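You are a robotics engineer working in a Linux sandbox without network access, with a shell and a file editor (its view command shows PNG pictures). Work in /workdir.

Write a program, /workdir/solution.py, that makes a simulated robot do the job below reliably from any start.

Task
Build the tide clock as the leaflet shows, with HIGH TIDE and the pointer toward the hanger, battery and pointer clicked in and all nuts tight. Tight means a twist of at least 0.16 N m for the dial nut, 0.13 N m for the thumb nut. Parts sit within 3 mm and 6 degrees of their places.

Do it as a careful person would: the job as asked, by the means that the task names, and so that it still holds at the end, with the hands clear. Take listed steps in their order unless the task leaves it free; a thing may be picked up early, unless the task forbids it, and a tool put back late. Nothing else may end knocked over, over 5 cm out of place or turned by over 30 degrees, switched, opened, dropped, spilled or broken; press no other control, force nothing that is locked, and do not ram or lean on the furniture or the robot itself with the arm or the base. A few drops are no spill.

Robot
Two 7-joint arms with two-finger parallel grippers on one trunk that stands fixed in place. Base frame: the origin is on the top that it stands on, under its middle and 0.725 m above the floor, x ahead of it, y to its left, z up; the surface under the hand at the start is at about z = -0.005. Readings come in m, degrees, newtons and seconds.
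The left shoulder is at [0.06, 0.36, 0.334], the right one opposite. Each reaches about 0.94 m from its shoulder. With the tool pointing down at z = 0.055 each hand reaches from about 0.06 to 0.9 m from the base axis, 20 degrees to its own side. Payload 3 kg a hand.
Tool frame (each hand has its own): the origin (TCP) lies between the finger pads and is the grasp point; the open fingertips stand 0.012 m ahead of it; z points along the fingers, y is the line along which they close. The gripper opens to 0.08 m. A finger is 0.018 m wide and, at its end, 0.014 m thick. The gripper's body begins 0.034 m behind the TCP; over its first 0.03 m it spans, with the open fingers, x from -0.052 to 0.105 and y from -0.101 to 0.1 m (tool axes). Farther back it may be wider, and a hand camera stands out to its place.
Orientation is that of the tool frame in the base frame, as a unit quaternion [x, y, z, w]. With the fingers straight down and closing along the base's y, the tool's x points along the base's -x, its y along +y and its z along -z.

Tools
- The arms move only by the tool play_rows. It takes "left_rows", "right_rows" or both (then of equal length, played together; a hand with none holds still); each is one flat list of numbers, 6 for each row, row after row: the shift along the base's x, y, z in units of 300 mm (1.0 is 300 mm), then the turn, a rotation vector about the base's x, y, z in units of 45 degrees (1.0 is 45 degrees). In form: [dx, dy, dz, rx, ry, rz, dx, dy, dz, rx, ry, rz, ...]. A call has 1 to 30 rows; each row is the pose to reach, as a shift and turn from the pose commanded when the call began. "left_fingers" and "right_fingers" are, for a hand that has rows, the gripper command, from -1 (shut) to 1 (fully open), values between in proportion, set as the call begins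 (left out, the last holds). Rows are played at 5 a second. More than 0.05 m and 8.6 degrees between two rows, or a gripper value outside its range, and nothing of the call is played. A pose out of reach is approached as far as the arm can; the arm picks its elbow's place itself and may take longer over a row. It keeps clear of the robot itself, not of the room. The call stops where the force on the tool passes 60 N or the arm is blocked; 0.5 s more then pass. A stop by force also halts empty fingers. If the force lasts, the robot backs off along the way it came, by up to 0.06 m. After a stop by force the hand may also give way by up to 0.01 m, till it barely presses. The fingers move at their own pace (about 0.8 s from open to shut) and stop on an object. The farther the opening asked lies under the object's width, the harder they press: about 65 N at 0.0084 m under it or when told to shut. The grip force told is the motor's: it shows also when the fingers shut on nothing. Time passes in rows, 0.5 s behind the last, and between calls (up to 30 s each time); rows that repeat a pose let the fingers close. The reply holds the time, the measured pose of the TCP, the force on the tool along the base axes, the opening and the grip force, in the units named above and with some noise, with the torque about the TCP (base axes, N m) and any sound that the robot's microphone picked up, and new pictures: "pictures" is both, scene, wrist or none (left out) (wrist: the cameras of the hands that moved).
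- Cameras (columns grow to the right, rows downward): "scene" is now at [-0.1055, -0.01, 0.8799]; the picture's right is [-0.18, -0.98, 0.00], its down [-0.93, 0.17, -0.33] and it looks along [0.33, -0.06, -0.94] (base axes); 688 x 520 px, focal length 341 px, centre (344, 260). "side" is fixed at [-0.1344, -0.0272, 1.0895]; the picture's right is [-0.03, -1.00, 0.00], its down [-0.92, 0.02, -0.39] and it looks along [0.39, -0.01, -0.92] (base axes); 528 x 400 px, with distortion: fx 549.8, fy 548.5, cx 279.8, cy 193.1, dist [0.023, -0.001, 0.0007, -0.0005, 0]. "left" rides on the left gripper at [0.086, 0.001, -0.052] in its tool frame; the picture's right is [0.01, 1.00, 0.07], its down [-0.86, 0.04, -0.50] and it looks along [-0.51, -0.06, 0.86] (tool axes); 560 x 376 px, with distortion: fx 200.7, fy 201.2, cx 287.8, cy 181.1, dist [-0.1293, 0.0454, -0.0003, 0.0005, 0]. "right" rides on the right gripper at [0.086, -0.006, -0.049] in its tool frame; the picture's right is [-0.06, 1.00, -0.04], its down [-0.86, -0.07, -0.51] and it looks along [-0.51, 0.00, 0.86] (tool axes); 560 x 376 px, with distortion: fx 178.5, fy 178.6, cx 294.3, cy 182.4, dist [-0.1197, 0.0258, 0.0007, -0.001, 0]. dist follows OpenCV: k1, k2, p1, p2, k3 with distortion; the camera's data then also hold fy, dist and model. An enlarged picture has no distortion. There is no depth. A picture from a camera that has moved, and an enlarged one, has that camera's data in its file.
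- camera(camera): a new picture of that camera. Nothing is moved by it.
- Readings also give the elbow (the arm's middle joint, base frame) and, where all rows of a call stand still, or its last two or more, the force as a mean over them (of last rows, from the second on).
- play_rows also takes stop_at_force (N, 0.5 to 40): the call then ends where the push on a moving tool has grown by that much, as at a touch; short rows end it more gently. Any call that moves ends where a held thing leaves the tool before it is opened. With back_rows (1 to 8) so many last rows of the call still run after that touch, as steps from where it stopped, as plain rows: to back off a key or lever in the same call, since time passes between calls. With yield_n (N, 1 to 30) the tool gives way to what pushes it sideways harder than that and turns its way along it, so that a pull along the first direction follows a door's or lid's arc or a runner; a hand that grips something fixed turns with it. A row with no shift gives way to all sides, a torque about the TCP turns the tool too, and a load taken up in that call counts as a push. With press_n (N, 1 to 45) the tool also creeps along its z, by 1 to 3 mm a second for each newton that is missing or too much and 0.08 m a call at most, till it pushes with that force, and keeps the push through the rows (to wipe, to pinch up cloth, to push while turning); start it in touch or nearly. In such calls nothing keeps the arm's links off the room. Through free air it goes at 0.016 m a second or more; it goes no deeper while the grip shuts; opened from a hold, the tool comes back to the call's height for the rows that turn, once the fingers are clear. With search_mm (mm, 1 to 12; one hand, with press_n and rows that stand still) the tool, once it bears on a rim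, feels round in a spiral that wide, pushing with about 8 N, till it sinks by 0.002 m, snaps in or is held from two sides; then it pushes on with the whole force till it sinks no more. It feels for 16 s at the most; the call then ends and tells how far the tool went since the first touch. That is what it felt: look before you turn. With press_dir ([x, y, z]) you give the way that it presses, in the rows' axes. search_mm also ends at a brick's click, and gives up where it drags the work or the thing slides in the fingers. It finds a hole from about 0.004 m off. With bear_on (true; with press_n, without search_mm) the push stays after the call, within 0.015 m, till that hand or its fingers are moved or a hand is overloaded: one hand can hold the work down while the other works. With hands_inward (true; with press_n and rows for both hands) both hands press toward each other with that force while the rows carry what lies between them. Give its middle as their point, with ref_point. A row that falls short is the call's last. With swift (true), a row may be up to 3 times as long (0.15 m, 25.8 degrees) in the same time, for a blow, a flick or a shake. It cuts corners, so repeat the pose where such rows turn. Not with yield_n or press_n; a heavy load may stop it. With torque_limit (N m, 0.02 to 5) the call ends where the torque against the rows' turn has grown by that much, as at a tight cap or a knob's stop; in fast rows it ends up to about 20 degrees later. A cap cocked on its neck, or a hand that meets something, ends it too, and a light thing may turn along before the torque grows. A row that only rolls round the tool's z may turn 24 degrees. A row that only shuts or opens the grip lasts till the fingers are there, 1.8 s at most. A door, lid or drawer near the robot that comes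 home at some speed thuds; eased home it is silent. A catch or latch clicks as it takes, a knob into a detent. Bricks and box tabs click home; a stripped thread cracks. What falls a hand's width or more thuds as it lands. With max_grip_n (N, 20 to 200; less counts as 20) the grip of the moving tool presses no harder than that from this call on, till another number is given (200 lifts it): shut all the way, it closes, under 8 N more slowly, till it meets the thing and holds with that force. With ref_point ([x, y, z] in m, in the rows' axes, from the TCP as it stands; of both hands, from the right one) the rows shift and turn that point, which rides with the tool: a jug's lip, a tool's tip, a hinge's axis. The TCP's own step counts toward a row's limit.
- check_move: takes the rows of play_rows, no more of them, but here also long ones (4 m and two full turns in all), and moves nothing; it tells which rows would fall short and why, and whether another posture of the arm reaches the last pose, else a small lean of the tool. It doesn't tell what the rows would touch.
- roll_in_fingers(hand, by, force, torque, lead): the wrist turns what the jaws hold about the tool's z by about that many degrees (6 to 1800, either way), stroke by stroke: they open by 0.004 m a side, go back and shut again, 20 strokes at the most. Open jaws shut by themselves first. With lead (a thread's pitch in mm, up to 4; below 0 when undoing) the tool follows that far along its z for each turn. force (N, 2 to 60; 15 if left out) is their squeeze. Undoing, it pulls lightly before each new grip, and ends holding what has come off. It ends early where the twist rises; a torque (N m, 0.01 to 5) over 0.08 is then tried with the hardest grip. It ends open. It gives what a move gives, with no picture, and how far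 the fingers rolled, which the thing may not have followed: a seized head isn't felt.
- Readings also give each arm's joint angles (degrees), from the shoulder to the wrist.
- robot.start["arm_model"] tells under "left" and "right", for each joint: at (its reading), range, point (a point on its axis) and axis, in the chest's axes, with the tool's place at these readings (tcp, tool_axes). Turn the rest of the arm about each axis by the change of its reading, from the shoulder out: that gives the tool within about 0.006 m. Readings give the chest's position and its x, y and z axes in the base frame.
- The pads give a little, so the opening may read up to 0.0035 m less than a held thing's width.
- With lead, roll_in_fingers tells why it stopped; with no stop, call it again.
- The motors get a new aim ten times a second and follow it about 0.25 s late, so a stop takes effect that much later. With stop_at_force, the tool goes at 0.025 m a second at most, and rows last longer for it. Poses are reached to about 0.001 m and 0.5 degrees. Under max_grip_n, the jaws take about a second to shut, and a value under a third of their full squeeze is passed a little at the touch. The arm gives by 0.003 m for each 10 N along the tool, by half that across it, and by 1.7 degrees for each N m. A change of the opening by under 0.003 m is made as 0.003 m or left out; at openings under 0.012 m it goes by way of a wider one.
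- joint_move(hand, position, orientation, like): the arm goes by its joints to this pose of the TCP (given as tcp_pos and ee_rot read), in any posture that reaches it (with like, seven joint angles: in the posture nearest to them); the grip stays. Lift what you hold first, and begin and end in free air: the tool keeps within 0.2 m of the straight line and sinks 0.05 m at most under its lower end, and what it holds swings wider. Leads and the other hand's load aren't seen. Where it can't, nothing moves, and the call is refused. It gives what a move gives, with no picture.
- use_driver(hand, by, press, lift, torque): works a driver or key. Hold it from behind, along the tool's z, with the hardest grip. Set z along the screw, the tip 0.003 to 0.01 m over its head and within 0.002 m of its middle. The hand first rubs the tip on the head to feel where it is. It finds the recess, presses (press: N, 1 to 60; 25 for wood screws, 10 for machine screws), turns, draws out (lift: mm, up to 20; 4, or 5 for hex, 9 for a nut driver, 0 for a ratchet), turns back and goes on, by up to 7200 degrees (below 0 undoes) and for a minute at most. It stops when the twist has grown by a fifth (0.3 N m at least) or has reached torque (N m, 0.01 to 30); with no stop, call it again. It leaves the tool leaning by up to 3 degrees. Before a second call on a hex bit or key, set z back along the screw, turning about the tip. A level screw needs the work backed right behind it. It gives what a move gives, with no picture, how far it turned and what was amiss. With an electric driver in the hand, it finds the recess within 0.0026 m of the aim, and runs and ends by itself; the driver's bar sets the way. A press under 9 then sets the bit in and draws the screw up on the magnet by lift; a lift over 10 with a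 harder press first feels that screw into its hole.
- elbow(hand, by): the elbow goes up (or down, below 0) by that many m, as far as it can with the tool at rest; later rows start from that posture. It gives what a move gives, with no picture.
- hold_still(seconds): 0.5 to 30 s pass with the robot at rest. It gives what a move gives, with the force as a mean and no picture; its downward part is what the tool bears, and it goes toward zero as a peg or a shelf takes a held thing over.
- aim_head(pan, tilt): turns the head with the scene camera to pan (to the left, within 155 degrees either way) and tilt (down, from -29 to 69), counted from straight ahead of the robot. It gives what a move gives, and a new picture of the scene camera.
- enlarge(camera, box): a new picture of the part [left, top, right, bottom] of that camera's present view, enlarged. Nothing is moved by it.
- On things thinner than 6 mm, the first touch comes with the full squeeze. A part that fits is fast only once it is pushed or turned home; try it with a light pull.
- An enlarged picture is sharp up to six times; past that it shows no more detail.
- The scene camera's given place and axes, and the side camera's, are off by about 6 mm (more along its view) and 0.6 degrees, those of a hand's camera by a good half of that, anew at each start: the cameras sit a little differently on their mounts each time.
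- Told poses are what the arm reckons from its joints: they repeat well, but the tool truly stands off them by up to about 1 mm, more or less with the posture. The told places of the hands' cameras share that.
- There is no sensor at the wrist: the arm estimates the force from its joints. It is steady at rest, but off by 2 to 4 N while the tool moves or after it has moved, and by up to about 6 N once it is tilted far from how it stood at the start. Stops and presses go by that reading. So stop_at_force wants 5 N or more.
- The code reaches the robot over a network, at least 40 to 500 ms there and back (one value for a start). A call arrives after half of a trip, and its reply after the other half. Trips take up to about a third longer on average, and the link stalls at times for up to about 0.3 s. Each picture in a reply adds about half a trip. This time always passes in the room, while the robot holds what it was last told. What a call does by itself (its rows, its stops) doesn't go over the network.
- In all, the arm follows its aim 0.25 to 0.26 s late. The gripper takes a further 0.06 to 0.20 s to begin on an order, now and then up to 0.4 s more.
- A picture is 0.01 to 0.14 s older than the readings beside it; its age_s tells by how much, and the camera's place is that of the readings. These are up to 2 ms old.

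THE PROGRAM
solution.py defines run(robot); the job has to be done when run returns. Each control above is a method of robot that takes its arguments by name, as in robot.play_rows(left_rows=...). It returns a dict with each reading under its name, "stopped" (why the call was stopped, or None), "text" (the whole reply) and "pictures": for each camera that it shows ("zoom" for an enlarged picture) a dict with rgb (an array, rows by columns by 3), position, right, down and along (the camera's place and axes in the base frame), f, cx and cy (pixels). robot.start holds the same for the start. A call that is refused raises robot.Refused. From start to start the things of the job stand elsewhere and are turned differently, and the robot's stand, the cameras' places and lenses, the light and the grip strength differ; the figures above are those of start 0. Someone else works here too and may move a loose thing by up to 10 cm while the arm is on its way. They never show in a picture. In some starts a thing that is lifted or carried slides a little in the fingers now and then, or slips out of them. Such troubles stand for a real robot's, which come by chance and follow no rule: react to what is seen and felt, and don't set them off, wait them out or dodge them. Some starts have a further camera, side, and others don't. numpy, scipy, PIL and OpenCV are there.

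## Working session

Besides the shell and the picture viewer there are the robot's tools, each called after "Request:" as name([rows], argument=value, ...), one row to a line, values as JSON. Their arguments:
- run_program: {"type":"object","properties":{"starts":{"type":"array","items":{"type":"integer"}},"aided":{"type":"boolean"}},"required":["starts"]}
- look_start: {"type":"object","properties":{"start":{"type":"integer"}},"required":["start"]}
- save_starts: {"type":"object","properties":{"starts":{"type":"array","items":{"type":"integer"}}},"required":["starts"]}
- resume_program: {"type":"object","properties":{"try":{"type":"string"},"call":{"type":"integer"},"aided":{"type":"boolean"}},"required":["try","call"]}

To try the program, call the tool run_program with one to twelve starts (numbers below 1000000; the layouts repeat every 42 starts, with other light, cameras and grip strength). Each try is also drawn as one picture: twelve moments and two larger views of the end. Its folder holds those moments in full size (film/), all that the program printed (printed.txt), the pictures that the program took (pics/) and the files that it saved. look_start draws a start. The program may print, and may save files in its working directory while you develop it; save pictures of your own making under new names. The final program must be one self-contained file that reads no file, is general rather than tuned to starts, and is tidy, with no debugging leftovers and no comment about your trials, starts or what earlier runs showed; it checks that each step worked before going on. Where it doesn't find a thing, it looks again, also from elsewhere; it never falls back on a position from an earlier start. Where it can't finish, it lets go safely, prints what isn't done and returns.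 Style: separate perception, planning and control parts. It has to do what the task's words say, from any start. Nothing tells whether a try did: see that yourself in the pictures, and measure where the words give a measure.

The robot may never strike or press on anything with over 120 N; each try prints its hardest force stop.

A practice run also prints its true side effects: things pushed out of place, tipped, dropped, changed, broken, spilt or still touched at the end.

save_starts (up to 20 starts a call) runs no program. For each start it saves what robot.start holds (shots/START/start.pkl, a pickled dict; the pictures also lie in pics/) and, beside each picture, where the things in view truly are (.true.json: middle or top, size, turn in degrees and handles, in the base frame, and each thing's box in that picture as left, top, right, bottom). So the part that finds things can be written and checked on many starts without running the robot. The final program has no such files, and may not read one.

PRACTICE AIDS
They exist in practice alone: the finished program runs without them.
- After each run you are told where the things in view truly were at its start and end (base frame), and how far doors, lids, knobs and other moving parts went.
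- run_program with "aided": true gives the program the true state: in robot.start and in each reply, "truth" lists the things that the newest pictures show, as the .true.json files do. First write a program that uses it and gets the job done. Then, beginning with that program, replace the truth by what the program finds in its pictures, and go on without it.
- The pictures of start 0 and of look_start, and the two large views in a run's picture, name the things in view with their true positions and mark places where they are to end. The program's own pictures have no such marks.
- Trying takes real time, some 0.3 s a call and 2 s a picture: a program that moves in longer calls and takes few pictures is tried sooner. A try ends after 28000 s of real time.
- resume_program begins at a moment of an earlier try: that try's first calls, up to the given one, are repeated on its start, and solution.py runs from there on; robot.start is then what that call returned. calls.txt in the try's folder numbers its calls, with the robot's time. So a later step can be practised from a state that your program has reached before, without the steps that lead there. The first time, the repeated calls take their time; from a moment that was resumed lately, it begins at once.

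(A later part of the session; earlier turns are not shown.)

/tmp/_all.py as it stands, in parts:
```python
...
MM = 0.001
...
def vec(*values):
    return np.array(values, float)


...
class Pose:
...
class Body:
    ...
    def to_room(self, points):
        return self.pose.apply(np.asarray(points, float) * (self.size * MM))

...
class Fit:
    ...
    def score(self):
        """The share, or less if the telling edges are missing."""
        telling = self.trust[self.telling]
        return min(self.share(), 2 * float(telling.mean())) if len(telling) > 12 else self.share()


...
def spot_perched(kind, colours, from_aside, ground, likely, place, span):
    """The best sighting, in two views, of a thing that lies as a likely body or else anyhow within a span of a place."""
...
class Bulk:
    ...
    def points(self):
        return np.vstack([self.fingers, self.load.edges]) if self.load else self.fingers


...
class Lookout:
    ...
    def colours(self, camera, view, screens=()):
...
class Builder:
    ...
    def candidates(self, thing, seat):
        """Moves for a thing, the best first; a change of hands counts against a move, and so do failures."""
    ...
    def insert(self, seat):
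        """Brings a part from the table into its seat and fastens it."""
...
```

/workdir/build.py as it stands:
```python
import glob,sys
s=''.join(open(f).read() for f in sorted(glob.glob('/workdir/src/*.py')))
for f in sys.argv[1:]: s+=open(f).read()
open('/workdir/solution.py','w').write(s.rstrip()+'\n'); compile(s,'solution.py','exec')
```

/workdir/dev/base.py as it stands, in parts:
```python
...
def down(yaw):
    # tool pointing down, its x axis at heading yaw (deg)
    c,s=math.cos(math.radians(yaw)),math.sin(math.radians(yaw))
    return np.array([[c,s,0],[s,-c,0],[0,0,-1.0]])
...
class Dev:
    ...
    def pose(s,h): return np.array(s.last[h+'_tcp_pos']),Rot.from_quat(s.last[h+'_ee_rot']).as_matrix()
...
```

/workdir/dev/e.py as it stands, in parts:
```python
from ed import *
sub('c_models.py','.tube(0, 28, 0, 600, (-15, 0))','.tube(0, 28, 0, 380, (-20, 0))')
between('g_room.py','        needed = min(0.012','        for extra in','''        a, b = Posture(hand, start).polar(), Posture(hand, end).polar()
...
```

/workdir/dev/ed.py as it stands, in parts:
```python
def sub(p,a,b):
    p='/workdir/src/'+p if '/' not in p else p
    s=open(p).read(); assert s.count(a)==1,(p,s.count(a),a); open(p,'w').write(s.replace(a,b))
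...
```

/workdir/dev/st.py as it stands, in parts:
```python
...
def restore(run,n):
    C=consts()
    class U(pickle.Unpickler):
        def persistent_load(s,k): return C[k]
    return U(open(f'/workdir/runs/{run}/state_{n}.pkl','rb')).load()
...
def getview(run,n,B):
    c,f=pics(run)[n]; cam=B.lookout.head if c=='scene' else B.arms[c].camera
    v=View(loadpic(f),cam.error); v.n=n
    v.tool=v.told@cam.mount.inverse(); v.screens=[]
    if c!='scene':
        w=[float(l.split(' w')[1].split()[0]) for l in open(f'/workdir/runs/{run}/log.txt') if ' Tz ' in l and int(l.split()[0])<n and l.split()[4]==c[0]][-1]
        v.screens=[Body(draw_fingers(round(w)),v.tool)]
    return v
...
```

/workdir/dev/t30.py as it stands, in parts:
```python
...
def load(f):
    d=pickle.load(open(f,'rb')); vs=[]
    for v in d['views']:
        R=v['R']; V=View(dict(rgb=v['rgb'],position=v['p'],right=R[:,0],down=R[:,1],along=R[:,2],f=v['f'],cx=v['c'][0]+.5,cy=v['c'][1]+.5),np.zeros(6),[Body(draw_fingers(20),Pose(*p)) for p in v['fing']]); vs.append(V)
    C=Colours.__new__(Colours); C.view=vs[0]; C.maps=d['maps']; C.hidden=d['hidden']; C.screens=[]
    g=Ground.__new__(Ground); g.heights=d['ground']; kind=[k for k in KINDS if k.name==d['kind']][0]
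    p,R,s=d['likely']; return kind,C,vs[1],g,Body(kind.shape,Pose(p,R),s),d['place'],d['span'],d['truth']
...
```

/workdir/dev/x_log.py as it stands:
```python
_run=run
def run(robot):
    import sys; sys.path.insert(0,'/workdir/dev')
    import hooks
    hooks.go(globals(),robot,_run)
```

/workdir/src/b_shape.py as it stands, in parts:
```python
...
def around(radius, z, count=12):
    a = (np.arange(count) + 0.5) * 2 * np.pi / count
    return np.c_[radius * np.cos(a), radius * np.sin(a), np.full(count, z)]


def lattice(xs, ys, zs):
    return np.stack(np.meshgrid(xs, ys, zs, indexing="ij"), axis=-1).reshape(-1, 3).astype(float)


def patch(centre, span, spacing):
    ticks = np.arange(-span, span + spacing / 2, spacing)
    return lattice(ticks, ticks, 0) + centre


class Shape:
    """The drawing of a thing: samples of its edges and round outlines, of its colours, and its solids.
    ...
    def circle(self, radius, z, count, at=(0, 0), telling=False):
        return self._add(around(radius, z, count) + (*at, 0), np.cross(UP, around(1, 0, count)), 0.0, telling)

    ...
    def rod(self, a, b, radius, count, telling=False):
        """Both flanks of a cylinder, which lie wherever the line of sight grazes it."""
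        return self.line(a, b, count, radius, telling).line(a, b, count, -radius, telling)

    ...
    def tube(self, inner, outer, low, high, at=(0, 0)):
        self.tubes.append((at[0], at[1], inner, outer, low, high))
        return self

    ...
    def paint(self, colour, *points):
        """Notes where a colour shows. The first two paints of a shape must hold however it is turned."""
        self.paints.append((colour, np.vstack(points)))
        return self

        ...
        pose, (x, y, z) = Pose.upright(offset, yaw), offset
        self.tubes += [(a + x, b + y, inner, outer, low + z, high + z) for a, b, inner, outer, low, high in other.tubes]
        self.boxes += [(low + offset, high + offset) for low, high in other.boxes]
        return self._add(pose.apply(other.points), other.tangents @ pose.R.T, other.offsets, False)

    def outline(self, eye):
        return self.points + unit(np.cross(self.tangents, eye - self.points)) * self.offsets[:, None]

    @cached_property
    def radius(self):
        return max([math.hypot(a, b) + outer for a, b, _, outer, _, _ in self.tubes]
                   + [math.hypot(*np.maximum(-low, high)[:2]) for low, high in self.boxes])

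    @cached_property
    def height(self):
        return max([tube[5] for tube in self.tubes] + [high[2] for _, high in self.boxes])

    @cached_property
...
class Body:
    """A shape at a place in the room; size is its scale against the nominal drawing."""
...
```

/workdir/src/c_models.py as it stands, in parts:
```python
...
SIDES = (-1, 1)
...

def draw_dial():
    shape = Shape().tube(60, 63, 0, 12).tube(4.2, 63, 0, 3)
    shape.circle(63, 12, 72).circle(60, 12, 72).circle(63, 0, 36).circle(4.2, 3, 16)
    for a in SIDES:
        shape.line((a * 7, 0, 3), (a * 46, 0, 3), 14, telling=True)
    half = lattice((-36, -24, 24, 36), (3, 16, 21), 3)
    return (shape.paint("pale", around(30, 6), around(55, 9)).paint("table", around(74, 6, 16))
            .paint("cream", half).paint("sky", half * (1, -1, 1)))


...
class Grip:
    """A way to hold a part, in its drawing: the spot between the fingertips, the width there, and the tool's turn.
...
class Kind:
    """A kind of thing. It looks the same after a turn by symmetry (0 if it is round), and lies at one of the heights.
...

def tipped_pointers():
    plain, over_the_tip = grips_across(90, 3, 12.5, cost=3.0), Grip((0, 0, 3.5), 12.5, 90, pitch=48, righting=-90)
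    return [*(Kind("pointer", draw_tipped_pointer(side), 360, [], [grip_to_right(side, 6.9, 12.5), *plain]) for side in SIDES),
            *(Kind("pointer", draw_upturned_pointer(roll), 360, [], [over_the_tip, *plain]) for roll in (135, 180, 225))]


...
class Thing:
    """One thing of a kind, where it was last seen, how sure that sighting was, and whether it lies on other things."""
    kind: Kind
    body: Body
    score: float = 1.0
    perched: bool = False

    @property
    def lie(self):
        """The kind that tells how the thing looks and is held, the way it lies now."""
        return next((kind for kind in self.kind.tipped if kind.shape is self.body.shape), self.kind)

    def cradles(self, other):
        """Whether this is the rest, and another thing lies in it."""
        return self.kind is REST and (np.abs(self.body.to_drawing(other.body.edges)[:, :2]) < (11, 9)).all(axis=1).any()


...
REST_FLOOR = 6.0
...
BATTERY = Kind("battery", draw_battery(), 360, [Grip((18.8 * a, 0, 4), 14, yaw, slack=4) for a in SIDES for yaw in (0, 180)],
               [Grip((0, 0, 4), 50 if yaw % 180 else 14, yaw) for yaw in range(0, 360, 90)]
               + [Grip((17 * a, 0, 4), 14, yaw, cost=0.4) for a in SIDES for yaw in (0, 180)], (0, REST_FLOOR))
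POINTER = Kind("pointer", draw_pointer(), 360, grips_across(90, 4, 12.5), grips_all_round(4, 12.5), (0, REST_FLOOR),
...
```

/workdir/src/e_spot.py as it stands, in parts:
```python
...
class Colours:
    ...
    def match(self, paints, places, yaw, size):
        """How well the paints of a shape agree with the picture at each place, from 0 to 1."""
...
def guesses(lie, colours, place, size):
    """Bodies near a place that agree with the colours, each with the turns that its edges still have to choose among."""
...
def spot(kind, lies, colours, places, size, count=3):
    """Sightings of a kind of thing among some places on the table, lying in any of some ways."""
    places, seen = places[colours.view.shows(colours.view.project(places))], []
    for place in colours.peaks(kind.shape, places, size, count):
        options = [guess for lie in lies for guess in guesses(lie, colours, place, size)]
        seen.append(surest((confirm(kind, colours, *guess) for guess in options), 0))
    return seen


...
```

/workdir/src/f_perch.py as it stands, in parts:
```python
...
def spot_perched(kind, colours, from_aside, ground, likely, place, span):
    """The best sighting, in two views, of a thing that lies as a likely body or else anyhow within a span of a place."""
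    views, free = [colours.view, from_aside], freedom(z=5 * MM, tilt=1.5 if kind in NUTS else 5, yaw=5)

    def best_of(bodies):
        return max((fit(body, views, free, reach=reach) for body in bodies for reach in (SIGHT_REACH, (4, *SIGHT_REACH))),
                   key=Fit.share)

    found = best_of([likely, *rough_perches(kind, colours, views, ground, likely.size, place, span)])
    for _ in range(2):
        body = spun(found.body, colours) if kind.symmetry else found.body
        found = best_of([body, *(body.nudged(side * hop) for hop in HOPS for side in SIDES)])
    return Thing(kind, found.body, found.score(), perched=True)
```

```bash
cd /workdir && python - <<'E'
import sys; sys.path.insert(0,'dev')
from ed import sub,between
sub('c_models.py','''def draw_dial():''','''def draw_standing_battery(up):
    """The battery as it stands on an end, with its metal end up or, for -1, down."""
    shape = Shape().tube(0, 6.8, 0, 49.8).rod((0, 0, 1), (0, 0, 49), 7, 24)
    for z in (0.5, 25 + 11 * up, 50):
        shape.circle(7, z, 28)
    return (shape.paint("blue", around(3.5, 25, 6)).paint("table", around(34, 25))
            .paint("blue", lattice((-3, 3), (-3, 3), 25 + up * vec(-21, -7, 6))))


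def draw_dial():''')
sub('c_models.py','''def tipped_pointers():''','''def standing_batteries():
    grips = [Grip((0, 0, 28), 14, yaw, cost, pitch=pitch, righting=righting)
             for yaw in range(0, 360, 30) for cost, pitch, righting in ((0, -21, 72), (0.5, 0, 55), (0.5, 35, -60))]
    return [Kind("battery", draw_standing_battery(up), 0, spare_grips=grips) for up in SIDES]


def tipped_pointers():''')
sub('c_models.py',"""for a in SIDES for yaw in (0, 180)], (0, REST_FLOOR))""","""for a in SIDES for yaw in (0, 180)], (0, REST_FLOOR),
               standing_batteries())""")
sub('e_spot.py','''        options = [guess for lie in lies for guess in guesses(lie, colours, place, size)]
''','''        options, ray = [], place - colours.view.pose.p
        for lie in lies:
            taller = (lie.shape.paint_height - kind.shape.paint_height) * size * MM
            options += guesses(lie, colours, place + ray * (1, 1, 0) * taller / ray[2], size)
''')
sub('b_shape.py','''    @cached_property
    def chunks(self):''','''    @property
    def paint_height(self):
        return self.paints[0][1][:, 2].mean()

    @cached_property
    def chunks(self):''')
sub('f_perch.py','''    return Thing(kind, found.body, found.score(), perched=True)
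''','''    likeness = colours.match(found.body.shape.paints[:1], found.body.pose.p[None], 0, likely.size)[0]
    return Thing(kind, found.body, found.score() * min(1.0, 0.5 + 2 * likeness), perched=True)
''')
E
cd dev; cat > t36.py <<'E'
from st import *
r='049_start77'; B,seat=restore(r,156); room=B.room; L=B.lookout
ims=[]
for n in (153,154,155,156,161,165,166,169,174):
    v=getview(r,n,B); cam=L.head if n<160 else B.arms['left'].camera
    c=L.colours(cam,v,[room.clock.body])
    pl=patch(vec(.476,-.006,room.level),0.021,0.003)
    print(n,[[(np.round(t.body.pose.p[:2]*1e3),round(float(t.score),2)) for t in spot(BATTERY,[l],c,pl,room.size,1)] for l in (BATTERY,*BATTERY.tipped)])
t=[t for t in room.loose if t.kind is BATTERY][0]; t.body=Body(BATTERY.tipped[0].shape,Pose(vec(.456,-.004,room.level)),room.size)
for m in itertools.islice(B.candidates(t,seat),4): print(m.hand,m.into_clock,m.grip,round(m.cost,2),m.goal.pose.p,m.goal.pose.tilt)
E
python t36.py; ls ../runs/04[67]*/perch_*.pkl | wc -l
```

```text
153 [[(array([461.,  -7.]), 0.18)], [(array([459.,  -6.]), 0.03)], [(array([458.,  -6.]), 0.15)]]
154 [[], [], []]
155 [[(array([477.,  -6.]), 0.71)], [(array([458.,  -6.]), 0.92)], [(array([458.,  -6.]), 0.85)]]
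156 [[(array([476.,  -6.]), 0.73)], [(array([458.,  -6.]), 0.91)], [(array([467.,  -6.]), 0.81)]]
161 [[(array([452.,  -4.]), 0.17)], [(array([456.,  -5.]), 0.96)], [(array([456.,  -5.]), 0.96)]]
165 [[(array([479.,  -8.]), 0.54)], [(array([456.,  -5.]), 0.87)], [(array([464.,  -5.]), 0.61)]]
166 [[(array([480.,  -4.]), 0.61)], [(array([456.,  -5.]), 0.84)], [(array([468.,  -5.]), 0.62)]]
169 [[(array([452.,  -9.]), 0.16)], [(array([456.,  -5.]), 0.96)], [(array([456.,  -5.]), 0.97)]]
174 [[(array([476.,  -5.]), 0.54)], [(array([457.,  -5.]), 0.74)], [(array([457.,  -5.]), 0.68)]]
left False Grip(spot=(0, 0, 28), width=14, yaw=0, cost=0.5, slack=6.5, pitch=0, righting=55) 0.5 [ 0.2988 -0.0875  0.0042] 55.00000000000001
left False Grip(spot=(0, 0, 28), width=14, yaw=30, cost=0.5, slack=6.5, pitch=0, righting=55) 0.5 [ 0.2988 -0.0875  0.0043] 54.99999999999999
left False Grip(spot=(0, 0, 28), width=14, yaw=60, cost=0.5, slack=6.5, pitch=0, righting=55) 0.5 [ 0.2988 -0.0875  0.0043] 54.99999999999999
left False Grip(spot=(0, 0, 28), width=14, yaw=90, cost=0.5, slack=6.5, pitch=0, righting=55) 0.5 [ 0.2988 -0.0875  0.0042] 54.99999999999999
90
```

```bash
cd /workdir/dev && cat > t37.py <<'E'
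from t30 import *
fs=sorted(glob.glob('/workdir/runs/04[67]*/perch_*.pkl'))[int(sys.argv[1])::2]
for f in fs:
    kind,C,v2,g,likely,place,span,tr=load(f)
    t=spot_perched(kind,C,v2,g,likely,place,span); b=t.body
    lk=C.match(b.shape.paints[:1], b.pose.p[None], 0, b.size)[0]
    c=b.to_room((b.shape.points.min(0)+b.shape.points.max(0))/2)
    e=min([np.linalg.norm(x['centre']-c) for x in tr] or [9])*1e3
    print(kind.name.replace(' ','_'),'T' if e<6 else 'F','%.2f/%.2f%s'%(t.score,lk,'*' if t.lie is not kind else ''),flush=True)
E
(OMP_NUM_THREADS=1 timeout 540 python t37.py 0 > /tmp/a0.txt &  OMP_NUM_THREADS=1 timeout 540 python t37.py 1 > /tmp/a1.txt; wait); cat /tmp/a0.txt /tmp/a1.txt | sort | awk '{k=$1" "$2; a[k]=a[k]" "$3} END{for(k in a) print k":"a[k]}' | sort
```

```text
battery T: 0.55/0.98 0.68/0.92 0.68/1.00 0.72/0.87 0.77/1.00 0.79/0.86 0.80/0.93
dial F: 0.00/0.00 0.00/0.00 0.00/0.00 0.20/0.01 0.20/0.01 0.21/0.01 0.21/0.01
dial T: 0.11/1.00 0.79/0.80 0.81/0.70 0.81/0.76 0.81/1.00 0.81/1.00 0.81/1.00 0.83/0.87 0.84/0.68 0.84/0.70 0.84/0.77 0.84/1.00 0.85/0.71 0.85/0.79 0.87/0.95 0.87/1.00 0.89/1.00 0.89/1.00
dial_nut F: 0.46/1.00* 0.50/1.00* 0.55/0.95* 0.57/0.92*
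dial_nut T: 0.51/1.00 0.55/1.00 0.64/0.85* 0.64/0.93* 0.66/0.80 0.71/1.00
movement T: 0.68/0.95 0.68/0.97 0.69/1.00 0.72/0.94
pointer T: 0.68/1.00 0.69/1.00* 0.70/1.00 0.71/1.00* 0.72/1.00* 0.73/1.00 0.76/1.00* 0.78/1.00*
ring T: 0.69/0.79 0.70/0.72 0.70/0.85 0.71/0.82 0.72/0.75 0.72/0.83 0.72/0.84 0.72/0.87 0.73/0.88 0.73/0.88 0.75/0.78 0.75/0.88 0.75/0.88 0.76/0.64 0.76/0.74 0.76/0.74 0.77/0.60 0.77/0.60 0.77/0.75 0.78/0.80 0.78/0.80 0.79/0.80 0.80/0.73 0.80/0.73 0.81/0.73 0.81/0.73 0.81/0.80 0.83/0.64 0.83/0.71 0.84/0.65 0.84/0.65 0.86/0.79
thumb_nut T: 0.71/0.92* 0.73/1.00 0.74/0.82* 0.77/0.97
```

```bash
cd /workdir && sed -i 's/min(1.0, 0.5 + 2 \* likeness)/min(1.0, 0.5 + likeness)/' src/f_perch.py && python build.py dev/x_log.py
```

```text
(no output)
```

Request:
run_program(starts=[77,84,94,97,105,106,110,71,74,81], aided=true)

```text
start 77: the program ran to its end; ended at 1118 s after 903 calls; force stops 0; side effects: none; picture: runs/050_start77/film.png
truly, at the start (base frame, m): wooden clock case middle [0.329, 0.069, 0.031], turned -75.0 degrees; clock movement middle [0.479, 0.379, 0.022], turned 89.0 degrees; tide dial middle [0.411, -0.136, 0.004], turned -151.0 degrees; porthole ring middle [0.441, 0.247, 0.008], turned -76.0 degrees; clock battery middle [0.239, 0.284, 0.006], turned -93.0 degrees; dial nut middle [0.086, -0.215, 0.003], turned 166.0 degrees; clock pointer middle [0.174, -0.246, 0.005], turned -78.0 degrees; thumb nut middle [0.301, -0.298, 0.005], turned -49.0 degrees; thumb nut middle [0.502, 0.082, 0.005], turned 105.0 degrees; leaflet middle [0.666, 0.034, 0.142], turned -97.0 degrees
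truly, at the end (base frame, m): wooden clock case middle [0.338, 0.071, 0.031], turned 158.0 degrees; clock movement middle [0.347, 0.095, 0.029], turned 158.0 degrees; tide dial middle [0.345, 0.091, 0.037], turned 159.0 degrees; porthole ring middle [0.345, 0.091, 0.042], turned 158.0 degrees; clock battery middle [0.353, 0.11, 0.024], turned 158.0 degrees; dial nut middle [0.345, 0.091, 0.039], turned 127.0 degrees; clock pointer middle [0.339, 0.075, 0.051], turned 158.0 degrees; thumb nut middle [0.282, 0.116, 0.058], turned 61.0 degrees; thumb nut middle [0.409, 0.065, 0.058], turned -127.0 degrees
[903] The tide clock is built.

start 84: the program ran to its end; ended at 1199 s after 1096 calls; force stops 0; side effects: none; picture: runs/050_start84/film.png
truly, at the start (base frame, m): wooden clock case middle [0.24, -0.028, 0.025], turned -89.0 degrees; clock movement middle [0.082, 0.231, 0.017], turned 103.0 degrees; tide dial middle [0.289, -0.373, 0.0], turned 96.0 degrees; porthole ring middle [0.401, 0.292, 0.004], turned -169.0 degrees; clock battery middle [0.226, 0.281, 0.007], turned -98.0 degrees; clock pointer middle [0.158, -0.185, 0.001], turned -151.0 degrees; thumb nut middle [0.123, 0.004, 0.001], turned 36.0 degrees; thumb nut middle [0.066, -0.208, 0.001], turned 153.0 degrees; leaflet middle [0.529, -0.029, 0.128], turned -103.0 degrees
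truly, at the end (base frame, m): wooden clock case middle [0.265, -0.024, 0.025], turned 134.0 degrees; clock movement middle [0.281, -0.008, 0.023], turned 134.0 degrees; tide dial middle [0.279, -0.01, 0.031], turned 136.0 degrees; porthole ring middle [0.279, -0.011, 0.035], turned -46.0 degrees; clock battery middle [0.292, 0.003, 0.018], turned 134.0 degrees; clock pointer middle [0.267, -0.021, 0.043], turned 134.0 degrees; thumb nut middle [0.234, 0.035, 0.05], turned -70.0 degrees; thumb nut middle [0.323, -0.056, 0.05], turned 93.0 degrees
[1096] The tide clock is built.

start 94: the program ran to its end; ended at 1285 s after 848 calls; force stops 0; side effects: none; picture: runs/050_start94/film.png
truly, at the start (base frame, m): wooden clock case middle [0.298, -0.148, 0.031], turned 148.0 degrees; clock movement middle [0.135, 0.17, 0.021], turned -165.0 degrees; tide dial middle [0.407, -0.434, 0.003], turned 0.0 degrees; porthole ring middle [0.402, 0.057, 0.006], turned 148.0 degrees; clock battery middle [0.245, 0.068, 0.004], turned -69.0 degrees; dial nut middle [0.488, -0.118, 0.001], turned 19.0 degrees; clock pointer middle [0.47, -0.178, 0.003], turned 143.0 degrees; thumb nut middle [0.173, -0.359, 0.003], turned 89.0 degrees; thumb nut middle [0.32, -0.316, 0.003], turned -171.0 degrees; leaflet middle [0.637, -0.071, 0.139], turned -88.0 degrees
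truly, at the end (base frame, m): wooden clock case middle [0.309, -0.144, 0.031], turned 62.0 degrees; clock movement middle [0.331, -0.157, 0.028], turned 62.0 degrees; tide dial middle [0.328, -0.154, 0.037], turned 63.0 degrees; porthole ring middle [0.328, -0.154, 0.042], turned 61.0 degrees; clock battery middle [0.347, -0.165, 0.023], turned 62.0 degrees; dial nut middle [0.328, -0.155, 0.038], turned -146.0 degrees; clock pointer middle [0.312, -0.146, 0.051], turned 62.0 degrees; thumb nut middle [0.294, -0.218, 0.058], turned 82.0 degrees; thumb nut middle [0.362, -0.091, 0.058], turned -42.0 degrees
[848] The tide clock is built.

start 97: the program ran to its end; ended at 983 s after 921 calls; force stops 0; side effects: none; picture: runs/050_start97/film.png
truly, at the start (base frame, m): wooden clock case middle [0.397, 0.042, 0.028], turned -158.0 degrees; clock movement middle [0.239, -0.158, 0.019], turned -130.0 degrees; tide dial middle [0.411, 0.227, 0.002], turned 118.0 degrees; porthole ring middle [0.411, -0.288, 0.005], turned -152.0 degrees; clock battery middle [0.279, 0.202, 0.009], turned -87.0 degrees; dial nut middle [0.15, -0.272, 0.0], turned -98.0 degrees; clock pointer middle [0.231, -0.298, 0.002], turned 88.0 degrees; thumb nut middle [0.426, -0.097, 0.002], turned -29.0 degrees; thumb nut middle [0.283, -0.243, 0.002], turned 84.0 degrees; leaflet middle [0.634, -0.001, 0.12], turned -85.0 degrees
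truly, at the end (base frame, m): wooden clock case middle [0.391, 0.036, 0.028], turned -179.0 degrees; clock movement middle [0.39, 0.06, 0.025], turned -179.0 degrees; tide dial middle [0.391, 0.056, 0.034], turned -178.0 degrees; porthole ring middle [0.391, 0.057, 0.038], turned -179.0 degrees; clock battery middle [0.39, 0.077, 0.02], turned -179.0 degrees; dial nut middle [0.391, 0.056, 0.035], turned -140.0 degrees; clock pointer middle [0.391, 0.04, 0.047], turned -179.0 degrees; thumb nut middle [0.324, 0.055, 0.053], turned 93.0 degrees; thumb nut middle [0.457, 0.058, 0.053], turned -120.0 degrees
[921] The tide clock is built.

start 105: the program ran to its end; ended at 1220 s after 808 calls; force stops 0; side effects: tc thumb1 is still touched; picture: runs/050_start105/film.png
truly, at the start (base frame, m): wooden clock case middle [0.411, 0.148, 0.028], turned -161.0 degrees; clock movement middle [0.212, 0.428, 0.018], turned 69.0 degrees; tide dial middle [0.158, 0.141, -0.001], turned 161.0 degrees; porthole ring middle [0.415, -0.055, 0.003], turned 171.0 degrees; clock battery middle [0.356, 0.339, 0.0], turned -75.0 degrees; dial nut middle [0.214, 0.02, -0.003], turned 124.0 degrees; clock pointer middle [0.219, -0.124, 0.0], turned -125.0 degrees; thumb nut middle [0.079, -0.002, 0.0], turned -143.0 degrees; thumb nut middle [0.261, -0.042, 0.0], turned 31.0 degrees; leaflet middle [0.631, 0.112, 0.128], turned -93.0 degrees
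truly, at the end (base frame, m): wooden clock case middle [0.401, -0.016, 0.028], turned 150.0 degrees; clock movement middle [0.415, 0.007, 0.025], turned 150.0 degrees; tide dial middle [0.412, 0.003, 0.034], turned 151.0 degrees; porthole ring middle [0.413, 0.004, 0.039], turned 150.0 degrees; clock battery middle [0.424, 0.023, 0.02], turned 150.0 degrees; dial nut middle [0.412, 0.003, 0.036], turned 158.0 degrees; clock pointer middle [0.403, -0.012, 0.049], turned 149.0 degrees; thumb nut middle [0.079, -0.002, 0.0], turned -143.0 degrees; thumb nut middle [0.349, 0.04, 0.056], turned -53.0 degrees; leaflet middle [0.674, 0.106, 0.128], turned -95.0 degrees
2 (left hand): the force on the tool changed by as much as was asked; the commanded pose now lies on the row's line, as far along as the tool got
[788] Setback: the left hand did not get through: stopped in row 2 (left hand): the force on the tool changed by as much as was asked; the commanded pose now lies on the row's line, as far along as the tool got
[790] Setback: the left hand did not get through: stopped in row 2 (left hand): the force on the tool changed by as much as was asked; the commanded pose now lies on the row's line, as far along as the tool got
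[792] Setback: the left hand did not get through: stopped in row 2 (left hand): the force on the tool changed by as much as was asked; the commanded pose now lies on the row's line, as far along as the tool got
[794] Setback: the left hand did not get through: stopped in row 2 (left hand): the force on the tool changed by as much as was asked; the commanded pose now lies on the row's line, as far along as the tool got
[796] Setback: the left hand did not get through: stopped in row 2 (left hand): the force on the tool changed by as much as was asked; the commanded pose now lies on the row's line, as far along as the tool got
[798] Setback: the left hand did not get through: stopped in row 2 (left hand): the force on the tool changed by as much as was asked; the commanded pose now lies on the row's line, as far along as the tool got
[800] Setback: the left hand did not get through: stopped in row 2 (left hand): the force on the tool changed by as much as was asked; the commanded pose now lies on the row's line, as far along as the tool got
[802] Setback: the left hand did not get through: stopped in row 2 (left hand): the force on the tool changed by as much as was asked; the commanded pose now lies on the row's line, as far along as the tool got
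[804] Setback: the left hand did not get through: stopped in row 2 (left hand): the force on the tool changed by as much as was asked; the commanded pose now lies on the row's line, as far along as the tool got
[806] Setback: the left hand did not get through: stopped in row 2 (left hand): the force on the tool changed by as much as was asked; the commanded pose now lies on the row's line, as far along as the tool got
[808] Setback: the left hand did not get through: stopped in row 2 (left hand): the force on the tool changed by as much as was asked; the commanded pose now lies on the row's line, as far along as the tool got
[808] Not done: second thumb nut

start 106: the program ran to its end; ended at 976 s after 914 calls; force stops 0; side effects: none; picture: runs/050_start106/film.png
truly, at the start (base frame, m): wooden clock case middle [0.295, -0.121, 0.033], turned 101.0 degrees; clock movement middle [0.116, 0.008, 0.023], turned -140.0 degrees; tide dial middle [0.413, 0.107, 0.005], turned 107.0 degrees; porthole ring middle [0.365, -0.401, 0.009], turned -73.0 degrees; clock battery middle [0.237, 0.049, 0.006], turned -120.0 degrees; dial nut middle [0.221, -0.207, 0.004], turned -113.0 degrees; clock pointer middle [0.446, -0.217, 0.006], turned 92.0 degrees; thumb nut middle [0.31, -0.293, 0.006], turned 48.0 degrees; leaflet middle [0.625, -0.184, 0.123], turned -95.0 degrees
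truly, at the end (base frame, m): wooden clock case middle [0.279, -0.131, 0.033], turned -15.0 degrees; clock movement middle [0.273, -0.156, 0.03], turned -15.0 degrees; tide dial middle [0.273, -0.152, 0.039], turned -15.0 degrees; porthole ring middle [0.273, -0.151, 0.043], turned -16.0 degrees; clock battery middle [0.268, -0.172, 0.025], turned -15.0 degrees; dial nut middle [0.274, -0.152, 0.04], turned 126.0 degrees; clock pointer middle [0.278, -0.135, 0.053], turned -15.0 degrees; thumb nut middle [0.206, -0.133, 0.06], turned -114.0 degrees; thumb nut middle [0.342, -0.169, 0.06], turned -60.0 degrees
[426] Setback: the ring has slipped in the fingers
[914] The tide clock is built.

start 110: the program ran to its end; ended at 1288 s after 892 calls; force stops 0; side effects: none; picture: runs/050_start110/film.png
truly, at the start (base frame, m): wooden clock case middle [0.322, -0.098, 0.03], turned -33.0 degrees; clock movement middle [0.088, -0.108, 0.021], turned -114.0 degrees; tide dial middle [0.506, -0.238, 0.003], turned -90.0 degrees; porthole ring middle [0.18, 0.078, 0.007], turned 23.0 degrees; clock battery middle [0.126, 0.008, 0.004], turned -20.0 degrees; dial nut middle [0.676, -0.315, 0.002], turned -120.0 degrees; clock pointer middle [0.521, -0.42, 0.004], turned 149.0 degrees; thumb nut middle [0.21, -0.194, 0.004], turned 152.0 degrees; thumb nut middle [0.474, -0.452, 0.004], turned 110.0 degrees; leaflet middle [0.467, 0.145, 0.131], turned -45.0 degrees
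truly, at the end (base frame, m): wooden clock case middle [0.375, -0.099, 0.03], turned -84.0 degrees; clock movement middle [0.351, -0.102, 0.027], turned -85.0 degrees; tide dial middle [0.354, -0.102, 0.036], turned -84.0 degrees; porthole ring middle [0.354, -0.102, 0.04], turned 95.0 degrees; clock battery middle [0.334, -0.103, 0.022], turned -85.0 degrees; dial nut middle [0.354, -0.101, 0.037], turned 133.0 degrees; clock pointer middle [0.371, -0.1, 0.049], turned -85.0 degrees; thumb nut middle [0.361, -0.168, 0.056], turned 25.0 degrees; thumb nut middle [0.348, -0.033, 0.056], turned 83.0 degrees
[892] The tide clock is built.

start 71: the program ran to its end; ended at 672 s after 606 calls; force stops 0; side effects: tc hand is still touched; picture: runs/050_start71/film.png
truly, at the start (base frame, m): wooden clock case middle [0.162, 0.117, 0.026], turned -10.0 degrees; clock movement middle [0.347, 0.164, 0.017], turned 28.0 degrees; tide dial middle [0.371, 0.376, 0.0], turned -106.0 degrees; porthole ring middle [0.359, -0.325, 0.003], turned 146.0 degrees; clock battery middle [0.239, 0.291, 0.007], turned -93.0 degrees; dial nut middle [0.113, -0.119, -0.001], turned 173.0 degrees; clock pointer middle [0.184, -0.262, 0.001], turned -40.0 degrees; thumb nut middle [0.306, -0.178, 0.001], turned -50.0 degrees; thumb nut middle [0.307, -0.009, 0.001], turned 125.0 degrees; leaflet middle [0.583, 0.102, 0.137], turned -88.0 degrees
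truly, at the end (base frame, m): wooden clock case middle [0.182, 0.091, 0.026], turned -111.0 degrees; clock movement middle [0.159, 0.099, 0.023], turned -169.0 degrees; tide dial middle [0.16, 0.096, 0.032], turned -168.0 degrees; porthole ring middle [0.359, -0.325, 0.003], turned 146.0 degrees; clock battery middle [0.156, 0.115, 0.018], turned -169.0 degrees; dial nut middle [0.16, 0.096, 0.033], turned 86.0 degrees; clock pointer middle [0.373, 0.079, 0.052], turned 80.0 degrees; thumb nut middle [0.306, -0.178, 0.001], turned -50.0 degrees; thumb nut middle [0.307, -0.009, 0.001], turned 125.0 degrees; leaflet middle [0.583, 0.102, 0.137], turned -88.0 degrees
[47] Setback: the right hand cannot get low enough
[491] Setback: the clock has moved away under the hand
[576] Setback: the left hand did not get through: out of reach
[578] Setback: the left hand did not get through: out of reach
[580] Setback: the left hand did not get through: out of reach
[582] Setback: the left hand did not get through: out of reach
[584] Setback: the left hand did not get through: out of reach
[586] Setback: the left hand did not get through: out of reach
[588] Setback: the left hand did not get through: out of reach
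[590] Setback: the left hand did not get through: out of reach
[592] Setback: the left hand did not get through: out of reach
[594] Setback: the left hand did not get through: out of reach
[596] Setback: the left hand did not get through: out of reach
[598] Setback: the left hand did not get through: out of reach
[600] Setback: the left hand did not get through: out of reach
[602] Setback: the left hand did not get through: out of reach
[604] Setback: the left hand did not get through: out of reach
[606] Setback: the left hand did not get through: out of reach
[606] Not done: pointer, ring, first thumb nut, second thumb nut

start 74: the program ran to its end; ended at 1190 s after 1044 calls; force stops 0; side effects: none; picture: runs/050_start74/film.png
truly, at the start (base frame, m): wooden clock case middle [0.389, -0.195, 0.028], turned 9.0 degrees; clock movement middle [0.359, 0.039, 0.018], turned -153.0 degrees; tide dial middle [0.427, 0.179, 0.0], turned 61.0 degrees; porthole ring middle [0.467, -0.443, 0.004], turned -89.0 degrees; clock battery middle [0.216, -0.118, 0.001], turned 9.0 degrees; clock pointer middle [0.28, 0.041, 0.001], turned -178.0 degrees; thumb nut middle [0.261, -0.409, 0.001], turned -168.0 degrees; thumb nut middle [0.256, -0.277, 0.001], turned 153.0 degrees; leaflet middle [0.633, -0.061, 0.126], turned -93.0 degrees
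truly, at the end (base frame, m): wooden clock case middle [0.392, -0.204, 0.028], turned -70.0 degrees; clock movement middle [0.368, -0.213, 0.025], turned -70.0 degrees; tide dial middle [0.371, -0.211, 0.034], turned -69.0 degrees; porthole ring middle [0.371, -0.212, 0.038], turned -70.0 degrees; clock battery middle [0.351, -0.219, 0.02], turned -70.0 degrees; clock pointer middle [0.388, -0.205, 0.047], turned -69.0 degrees; thumb nut middle [0.347, -0.146, 0.054], turned -78.0 degrees; thumb nut middle [0.396, -0.277, 0.054], turned 90.0 degrees
[498] Setback: the right hand was stopped on its way up: stopped in row 4 (right hand): the held thing left the tool; the commanded pose is now the measured one
[532] Setback: the right hand was stopped on its way up: stopped in row 4 (right hand): the held thing left the tool; the commanded pose is now the measured one
[1044] The tide clock is built.

start 81: the program ran to its end; ended at 1198 s after 1026 calls; force stops 0; side effects: none; picture: runs/050_start81/film.png
truly, at the start (base frame, m): wooden clock case middle [0.27, -0.049, 0.03], turned -56.0 degrees; clock movement middle [0.105, 0.18, 0.021], turned -24.0 degrees; tide dial middle [0.364, 0.21, 0.003], turned 174.0 degrees; porthole ring middle [0.407, -0.268, 0.006], turned 83.0 degrees; clock battery middle [0.132, -0.255, 0.003], turned 16.0 degrees; dial nut middle [0.299, 0.102, 0.001], turned -71.0 degrees; clock pointer middle [0.197, 0.146, 0.003], turned 7.0 degrees; thumb nut middle [0.216, -0.307, 0.003], turned 10.0 degrees; thumb nut middle [0.29, -0.203, 0.003], turned -169.0 degrees; leaflet middle [0.596, -0.015, 0.14], turned -84.0 degrees
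truly, at the end (base frame, m): wooden clock case middle [0.27, -0.056, 0.03], turned -106.0 degrees; clock movement middle [0.245, -0.049, 0.027], turned -106.0 degrees; tide dial middle [0.249, -0.049, 0.036], turned -105.0 degrees; porthole ring middle [0.248, -0.05, 0.041], turned 74.0 degrees; clock battery middle [0.228, -0.044, 0.022], turned -106.0 degrees; dial nut middle [0.249, -0.05, 0.038], turned -8.0 degrees; clock pointer middle [0.266, -0.055, 0.05], turned -106.0 degrees; thumb nut middle [0.229, -0.118, 0.057], turned 167.0 degrees; thumb nut middle [0.269, 0.018, 0.057], turned -60.0 degrees
[87] Setback: the movement is no longer under the hand
[1026] The tide clock is built.
```

```bash
cd /workdir; cat src/n_screw.py; ./lg 050_start105 560 790 all | grep -v "  \. " | grep -v "line_up\|track_clock\|gauge_nut [ct]" | cut -c1-150 | awk '/watch_turning case/{l=$0;next} {if(l!=""&&/= watch/)print l; l=""; print}' | head -90
```

```text
# ======================================================================================
# Control: screwing down a nut
# ======================================================================================

THREAD_PITCH, THREAD_LENGTH = 1.0 * MM, 12 * MM
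PERCH = 2.2 * MM  # a nut that has landed this much too high perches on the thread's end, and will drop onto it
LAST_GAP = 0.6 * MM  # from this height above its seat a nut is turned in small steps
TIGHTENING_STEP, SMALL_STEP, LARGE_STEP, TIGHTENING_TURN = 10.0, 15.0, 150.0, 55.0
HOLDING_FORCES = {DIAL_NUT: (6.0, 12.0, 20.0), THUMB_NUT: (6.0, 20.0, 34.0, 44.0)}
MOST_TWIST = 0.45


class Screwing:
    """Screws down a nut that sits on its thread.

    Only the table's friction holds the clock. So it starts to turn along when the nut comes down on its seat,
    and from then on the hand presses it onto the table to get the nut tight.
    """

    def __init__(self, lookout, arm, seat, move):
        self.lookout, self.room, self.arm, self.seat, self.move = lookout, lookout.room, arm, seat, move
        self.wide = move.width + SLACK_TO_TAKE
        usual_gap = (seat.landing - seat.place[2]) * self.room.size * MM
        if self.room.gap(seat) > usual_gap + PERCH:
            self.room.set_gap(seat, usual_gap)
        self.advance, self.first_gaps, self.idle_twists = 0.0, [self.room.gap(seat)], []
        self.span, self.opening, self.unloaded, self.gripped_at = 0.0, arm.opening, arm.force, arm.pose.p

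    @property
    def point(self):
        """Where the tool holds the nut, by what was last seen of it."""
        return tool_pose(self.room.seated(self.seat), self.move.grip).p - UP * min(self.room.gap(self.seat), 0)

    def approach(self):
        arm, point = self.arm, self.point
        start = Pose(point, pointing_down(stroke_range(self.room, arm.hand, point, self.wide)[1]))
        if not arm.travel(start.raised(0.025), self.wide) or arm.feel_down(point[2] + 1 * MM):
            raise Setback(f"the {arm.hand} hand cannot get round the {self.seat.name}")

    def regrip(self):
        """Opens round the nut, rolls back by whole facets and shuts on it again."""
        arm = self.arm
        arm.ease_off()
        point = self.point if flat_distance(self.point, arm.pose.p) > 2.5 * MM else arm.pose.at_height(self.point[2]).p
        low, high = stroke_range(self.room, arm.hand, point, self.wide)
        yaw = Posture(arm.hand, arm.aim).yaw
        back = max((high - yaw + 1) // 45 * 45, 0)
        arm.roll(back, self.wide, point)
        arm.set_fingers(0.0)
        self.span, self.opening, self.unloaded, self.gripped_at = yaw + back - low, arm.opening, arm.force, arm.pose.p
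        if not self.move.fills(arm.opening) or self.span < SMALL_STEP:
            raise Setback(f"the {arm.hand} hand cannot turn the {self.seat.name}")

    def turn(self, angle):
        """Turns the hand clockwise; tells how far the clock went round with it, and whether the fingers slipped."""
        arm = self.arm
        arm.roll(-angle)
        along = self.lookout.watch_turning(arm, self.seat, angle)
        self.span -= angle
        self.advance += (angle - along) / 360 * THREAD_PITCH * self.room.size
        self.room.set_gap(self.seat, np.median(self.first_gaps) - self.advance)
        slipped = abs(arm.opening - self.opening) > 0.5 * MM
        if slipped:
            self.opening = arm.opening
        return along if along > 4.5 else 0.0, slipped

    def run_down(self):
        """Turns the nut, in smaller steps as it nears its seat; tells whether it came to hold against the hand."""
        while self.advance < THREAD_LENGTH:
            if self.span < SMALL_STEP:
                self.regrip()
                self.first_gaps.append(self.lookout.gauge_nut(self.arm, self.seat) + self.advance)
                self.arm.bear_down(HOLDING_FORCES[self.seat.kind][0])
            turns_left = (self.room.gap(self.seat) - LAST_GAP) / THREAD_PITCH
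            resisted = any(self.turn(min(self.span, np.clip(0.4 * 360 * turns_left, SMALL_STEP, LARGE_STEP))))
            self.idle_twists.append(self.arm.twist)
            if resisted:
                return True
        return False

    def tighten(self):
        """Turns the nut on, pressing harder each time the clock turns along; tells whether it held against the hand."""
        arm, forces = self.arm, list(HOLDING_FORCES[self.seat.kind])
        turned, resisted = 0.0, False
        while forces and turned < TIGHTENING_TURN:
            if self.span < TIGHTENING_STEP or np.linalg.norm(arm.pose.p - self.gripped_at) > 1.3 * MM:
                self.regrip()
            inward = (self.room.clock.body.pose.p - arm.pose.p) * (1, 1, 0) / (STUD_X * MM)
            arm.push(forces[0] * (0.2 * inward - UP), self.unloaded)
            along, slipped = self.turn(TIGHTENING_STEP)
            if arm.twist - np.median(self.idle_twists) > MOST_TWIST and resisted:
                break
            turned += TIGHTENING_STEP - along
            resisted = resisted or slipped or along > 0
            if along:
                forces.pop(0)
        return resisted

    def run(self):
        """Tells whether the nut came tight."""
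        if np.linalg.norm(self.arm.pose.p - self.point) > 0.008:
            self.approach()
        while self.run_down():
            if self.tighten():
                return True
        return False


562  864   = gauge_nut 3.65
565  869   watch_turning case [405.1 169.7 -7.3] yaw172.1 d [-0.2 0.8 -0.1] sc0.68 n444 ERR[-1.0 0.8 -0.3] y0.1
565  869   = watch_turning 0.71
567  872   watch_turning case [405.2 169.5 -7.3] yaw172.3 d [0.1 -0.2 -0.2] sc0.74 n236 ERR[-0.9 0.5 -0.3] y0.3
567  872   = watch_turning -0.19
571  881   = gauge_nut 2.78
574  885   watch_turning case [404.3 170.0 -7.5] yaw172.0 d [-0.7 0.4 -0.3] sc0.68 n442 ERR[-0.8 -0.0 -0.5] y0.0
574  885   = watch_turning 0.29
576  889   watch_turning case [404.3 169.6 -7.4] yaw172.1 d [0.2 -0.2 -0.3] sc0.73 n234 ERR[-0.8 -0.4 -0.4] y0.1
576  889   = watch_turning -0.05
580  897   = gauge_nut 1.91
583  902   watch_turning case [404.6 170.0 -7.2] yaw171.9 d [0.6 0.3 -0.1] sc0.69 n441 ERR[-0.5 0.0 -0.2] y-0.1
583  902   = watch_turning 0.20
585  906   watch_turning case [404.6 169.8 -7.4] yaw171.8 d [0.0 -0.2 -0.2] sc0.72 n232 ERR[-0.5 -0.2 -0.4] y-0.2
585  906   = watch_turning 0.03
589  914   = gauge_nut 1.16
592  918   watch_turning case [404.7 170.6 -7.4] yaw171.4 d [0.3 0.8 -0.2] sc0.70 n351 ERR[-0.8 0.7 -0.4] y0.4
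592  918   = watch_turning 0.44
594  921   watch_turning case [404.6 170.2 -7.5] yaw171.4 d [-0.0 -0.4 -0.3] sc0.68 n442 ERR[-0.8 0.3 -0.5] y0.4
594  921   = watch_turning 0.03
596  923   watch_turning case [404.7 170.1 -7.2] yaw171.3 d [0.3 0.2 -0.0] sc0.74 n434 ERR[-0.8 0.2 -0.2] y0.3
596  923   = watch_turning 0.06
598  926   watch_turning case [405.0 170.3 -7.3] yaw171.2 d [0.3 0.2 -0.1] sc0.77 n306 ERR[-0.5 0.4 -0.3] y0.2
598  926   = watch_turning 0.16
600  928   watch_turning case [405.1 170.2 -7.4] yaw171.1 d [0.2 -0.1 -0.2] sc0.81 n247 ERR[-0.4 0.3 -0.4] y0.1
600  928   = watch_turning 0.04
602  930   watch_turning case [405.1 170.1 -7.4] yaw171.2 d [0.2 -0.0 -0.2] sc0.74 n331 ERR[-0.3 0.2 -0.4] y0.2
602  930   = watch_turning -0.09
604  932   watch_turning case [405.1 170.0 -7.1] yaw171.3 d [0.2 -0.2 0.1] sc0.76 n346 ERR[-0.4 0.0 -0.1] y0.3
604  932   = watch_turning -0.11
606  934   watch_turning case [404.9 170.0 -7.4] yaw171.3 d [-0.2 0.1 -0.2] sc0.78 n286 ERR[-0.5 0.1 -0.4] y0.3
606  934   = watch_turning -0.02
610  941   = gauge_nut 0.47
613  944   watch_turning case [404.2 170.6 -7.3] yaw170.9 d [-0.5 0.5 -0.1] sc0.68 n335 ERR[-1.3 0.7 -0.3] y-0.1
613  944   = watch_turning 0.47
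615  946   watch_turning case [404.3 170.8 -7.5] yaw170.9 d [0.1 0.1 -0.3] sc0.69 n338 ERR[-1.2 0.9 -0.5] y-0.1
615  946   = watch_turning -0.01
617  948   watch_turning case [404.4 170.8 -7.5] yaw171.0 d [0.1 -0.2 -0.3] sc0.71 n336 ERR[-1.1 0.8 -0.5] y0.0
617  948   = watch_turning -0.16
619  950   watch_turning case [404.1 170.8 -7.5] yaw171.0 d [-0.2 -0.0 -0.3] sc0.74 n323 ERR[-1.3 0.9 -0.5] y0.0
619  950   = watch_turning 0.01
621  953   watch_turning case [404.2 170.9 -7.3] yaw171.0 d [-0.0 0.1 -0.2] sc0.72 n311 ERR[-1.3 1.0 -0.3] y0.0
621  953   = watch_turning 0.01
623  955   watch_turning case [404.1 170.8 -7.1] yaw171.2 d [-0.1 -0.1 0.0] sc0.72 n349 ERR[-1.4 0.9 -0.1] y0.2
623  955   = watch_turning -0.14
625  957   watch_turning case [404.2 170.9 -7.3] yaw170.9 d [0.1 0.0 -0.1] sc0.73 n347 ERR[-1.3 1.0 -0.3] y-0.1
625  957   = watch_turning 0.30
627  959   watch_turning case [404.2 170.6 -7.2] yaw170.8 d [0.1 -0.3 0.0] sc0.68 n378 ERR[-0.2 0.6 -0.2] y-0.2
627  959   = watch_turning 0.04
629  961   watch_turning case [404.0 171.1 -7.2] yaw170.9 d [-0.3 0.5 -0.0] sc0.64 n406 ERR[-0.5 1.1 -0.2] y-0.1
629  961   = watch_turning -0.05
631  963   watch_turning case [404.2 170.6 -7.5] yaw171.0 d [0.2 -0.4 -0.3] sc0.67 n432 ERR[-0.3 0.7 -0.5] y-0.0
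631  963   = watch_turning -0.09
633  965   watch_turning case [404.1 170.6 -7.3] yaw171.0 d [0.1 0.2 -0.1] sc0.68 n444 ERR[-0.4 0.7 -0.3] y0.0
633  965   = watch_turning -0.05
635  967   watch_turning case [404.1 170.6 -7.1] yaw171.0 d [0.1 0.0 0.1] sc0.70 n457 ERR[-0.3 0.7 -0.1] y-0.0
635  967   = watch_turning 0.06
637  969   watch_turning case [404.1 170.6 -7.1] yaw171.0 d [-0.2 -0.0 0.1] sc0.71 n422 ERR[-0.4 0.7 -0.1] y-0.0
637  969   = watch_turning -0.02
639  971   watch_turning case [403.9 170.4 -7.2] yaw170.8 d [-0.2 -0.2 -0.0] sc0.74 n314 ERR[-0.6 0.5 -0.2] y-0.2
639  971   = watch_turning 0.17
641  973   watch_turning case [403.6 169.6 -7.0] yaw170.3 d [-0.1 0.5 0.2] sc0.79 n247 ERR[-1.2 -0.2 0.0] y0.3
641  973   = watch_turning 0.55
641  973   = run_stroke True gap -0.18
641  973 >> tighten first thumb nut real1660
645  977   watch_turning case [401.3 158.7 -7.1] yaw162.0 d [0.2 0.1 0.1] sc0.78 n246 ERR[-1.6 -0.4 -0.1] y0.0
645  977   = watch_turning 8.26
650  983   watch_turning case [400.6 156.2 -7.1] yaw159.8 d [0.0 -0.1 0.1] sc0.74 n318 ERR[-1.0 -0.7 -0.1] y-0.2
650  983   = watch_turning 2.17
659  997   watch_turning case [397.0 146.3 -7.0] yaw150.0 d [0.5 -0.6 0.2] sc0.65 n346 ERR[-1.1 0.0 -0.0] y0.0
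659  997   = watch_turning 9.79
668 1010   watch_turning case [392.3 138.4 -7.2] yaw141.7 d [0.2 -0.3 0.0] sc0.66 n389 ERR[-1.4 -0.1 -0.2] y-0.3
668 1010   = watch_turning 8.36
677 1022   watch_turning case [386.2 131.9 -7.0] yaw133.4 d [-0.1 0.2 0.2] sc0.64 n393 ERR[-1.7 0.5 0.0] y-0.6
677 1022   = watch_turning 8.29
677 1022   = tighten True
681 1028 >> study  case   real1852
685 1032   find_again True case [386.9 131.3 -7.2] yaw133.4 sc0.75 ERR[-1.1 -0.1 -0.2] y-0.6
687 1032   inspect thumb nut [337.3 184.1 49.4] yaw133.8 d [0.2 -0.2 0.5] sc0.70 n90 ERR[0.3 0.1 0.4] truetilt180
687 1032 >> fit_part second thumb nut  real1862
706 1068 >> choose thumb nut second thumb nut  real1899
708 1068 >> study  thumb nut    real1903
714 1081   tell_lie thumb nut [337.0 184.7 49.5] yaw-1.2 tilt2.5 d [-0.7 0.1 0.3] sc0.67 n163 ERR[-0.0 0.7 0.5] truetilt180
716 1081   move left clock [0 0 6] 210 pitch 0.0 cost1.07
716 1081 >> take  thumb nut   real1919
720 1089   triangulate thumb nut [337.6 184.4 48.7] yaw5.2 tilt0.4 d [0.0 -0.0 -0.3] sc0.55 n157 ERR[0.6 0.4 -0.3] truetilt180
720 1089   triangulate thumb nut [337.5 184.3 48.8] yaw5.2 tilt0.4 d [-0.1 -0.1 0.0] sc0.68 n90 ERR[0.5 0.3 -0.2] truetilt180
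724 1096 >> bring_over  second thumb nut  real1936
727 1098 >> study  case   real1945
729 1101 PRINT Setback: the left hand did not get through: stopped in row 3 (left hand): the held thing left the tool; the commanded pose is now the m
```

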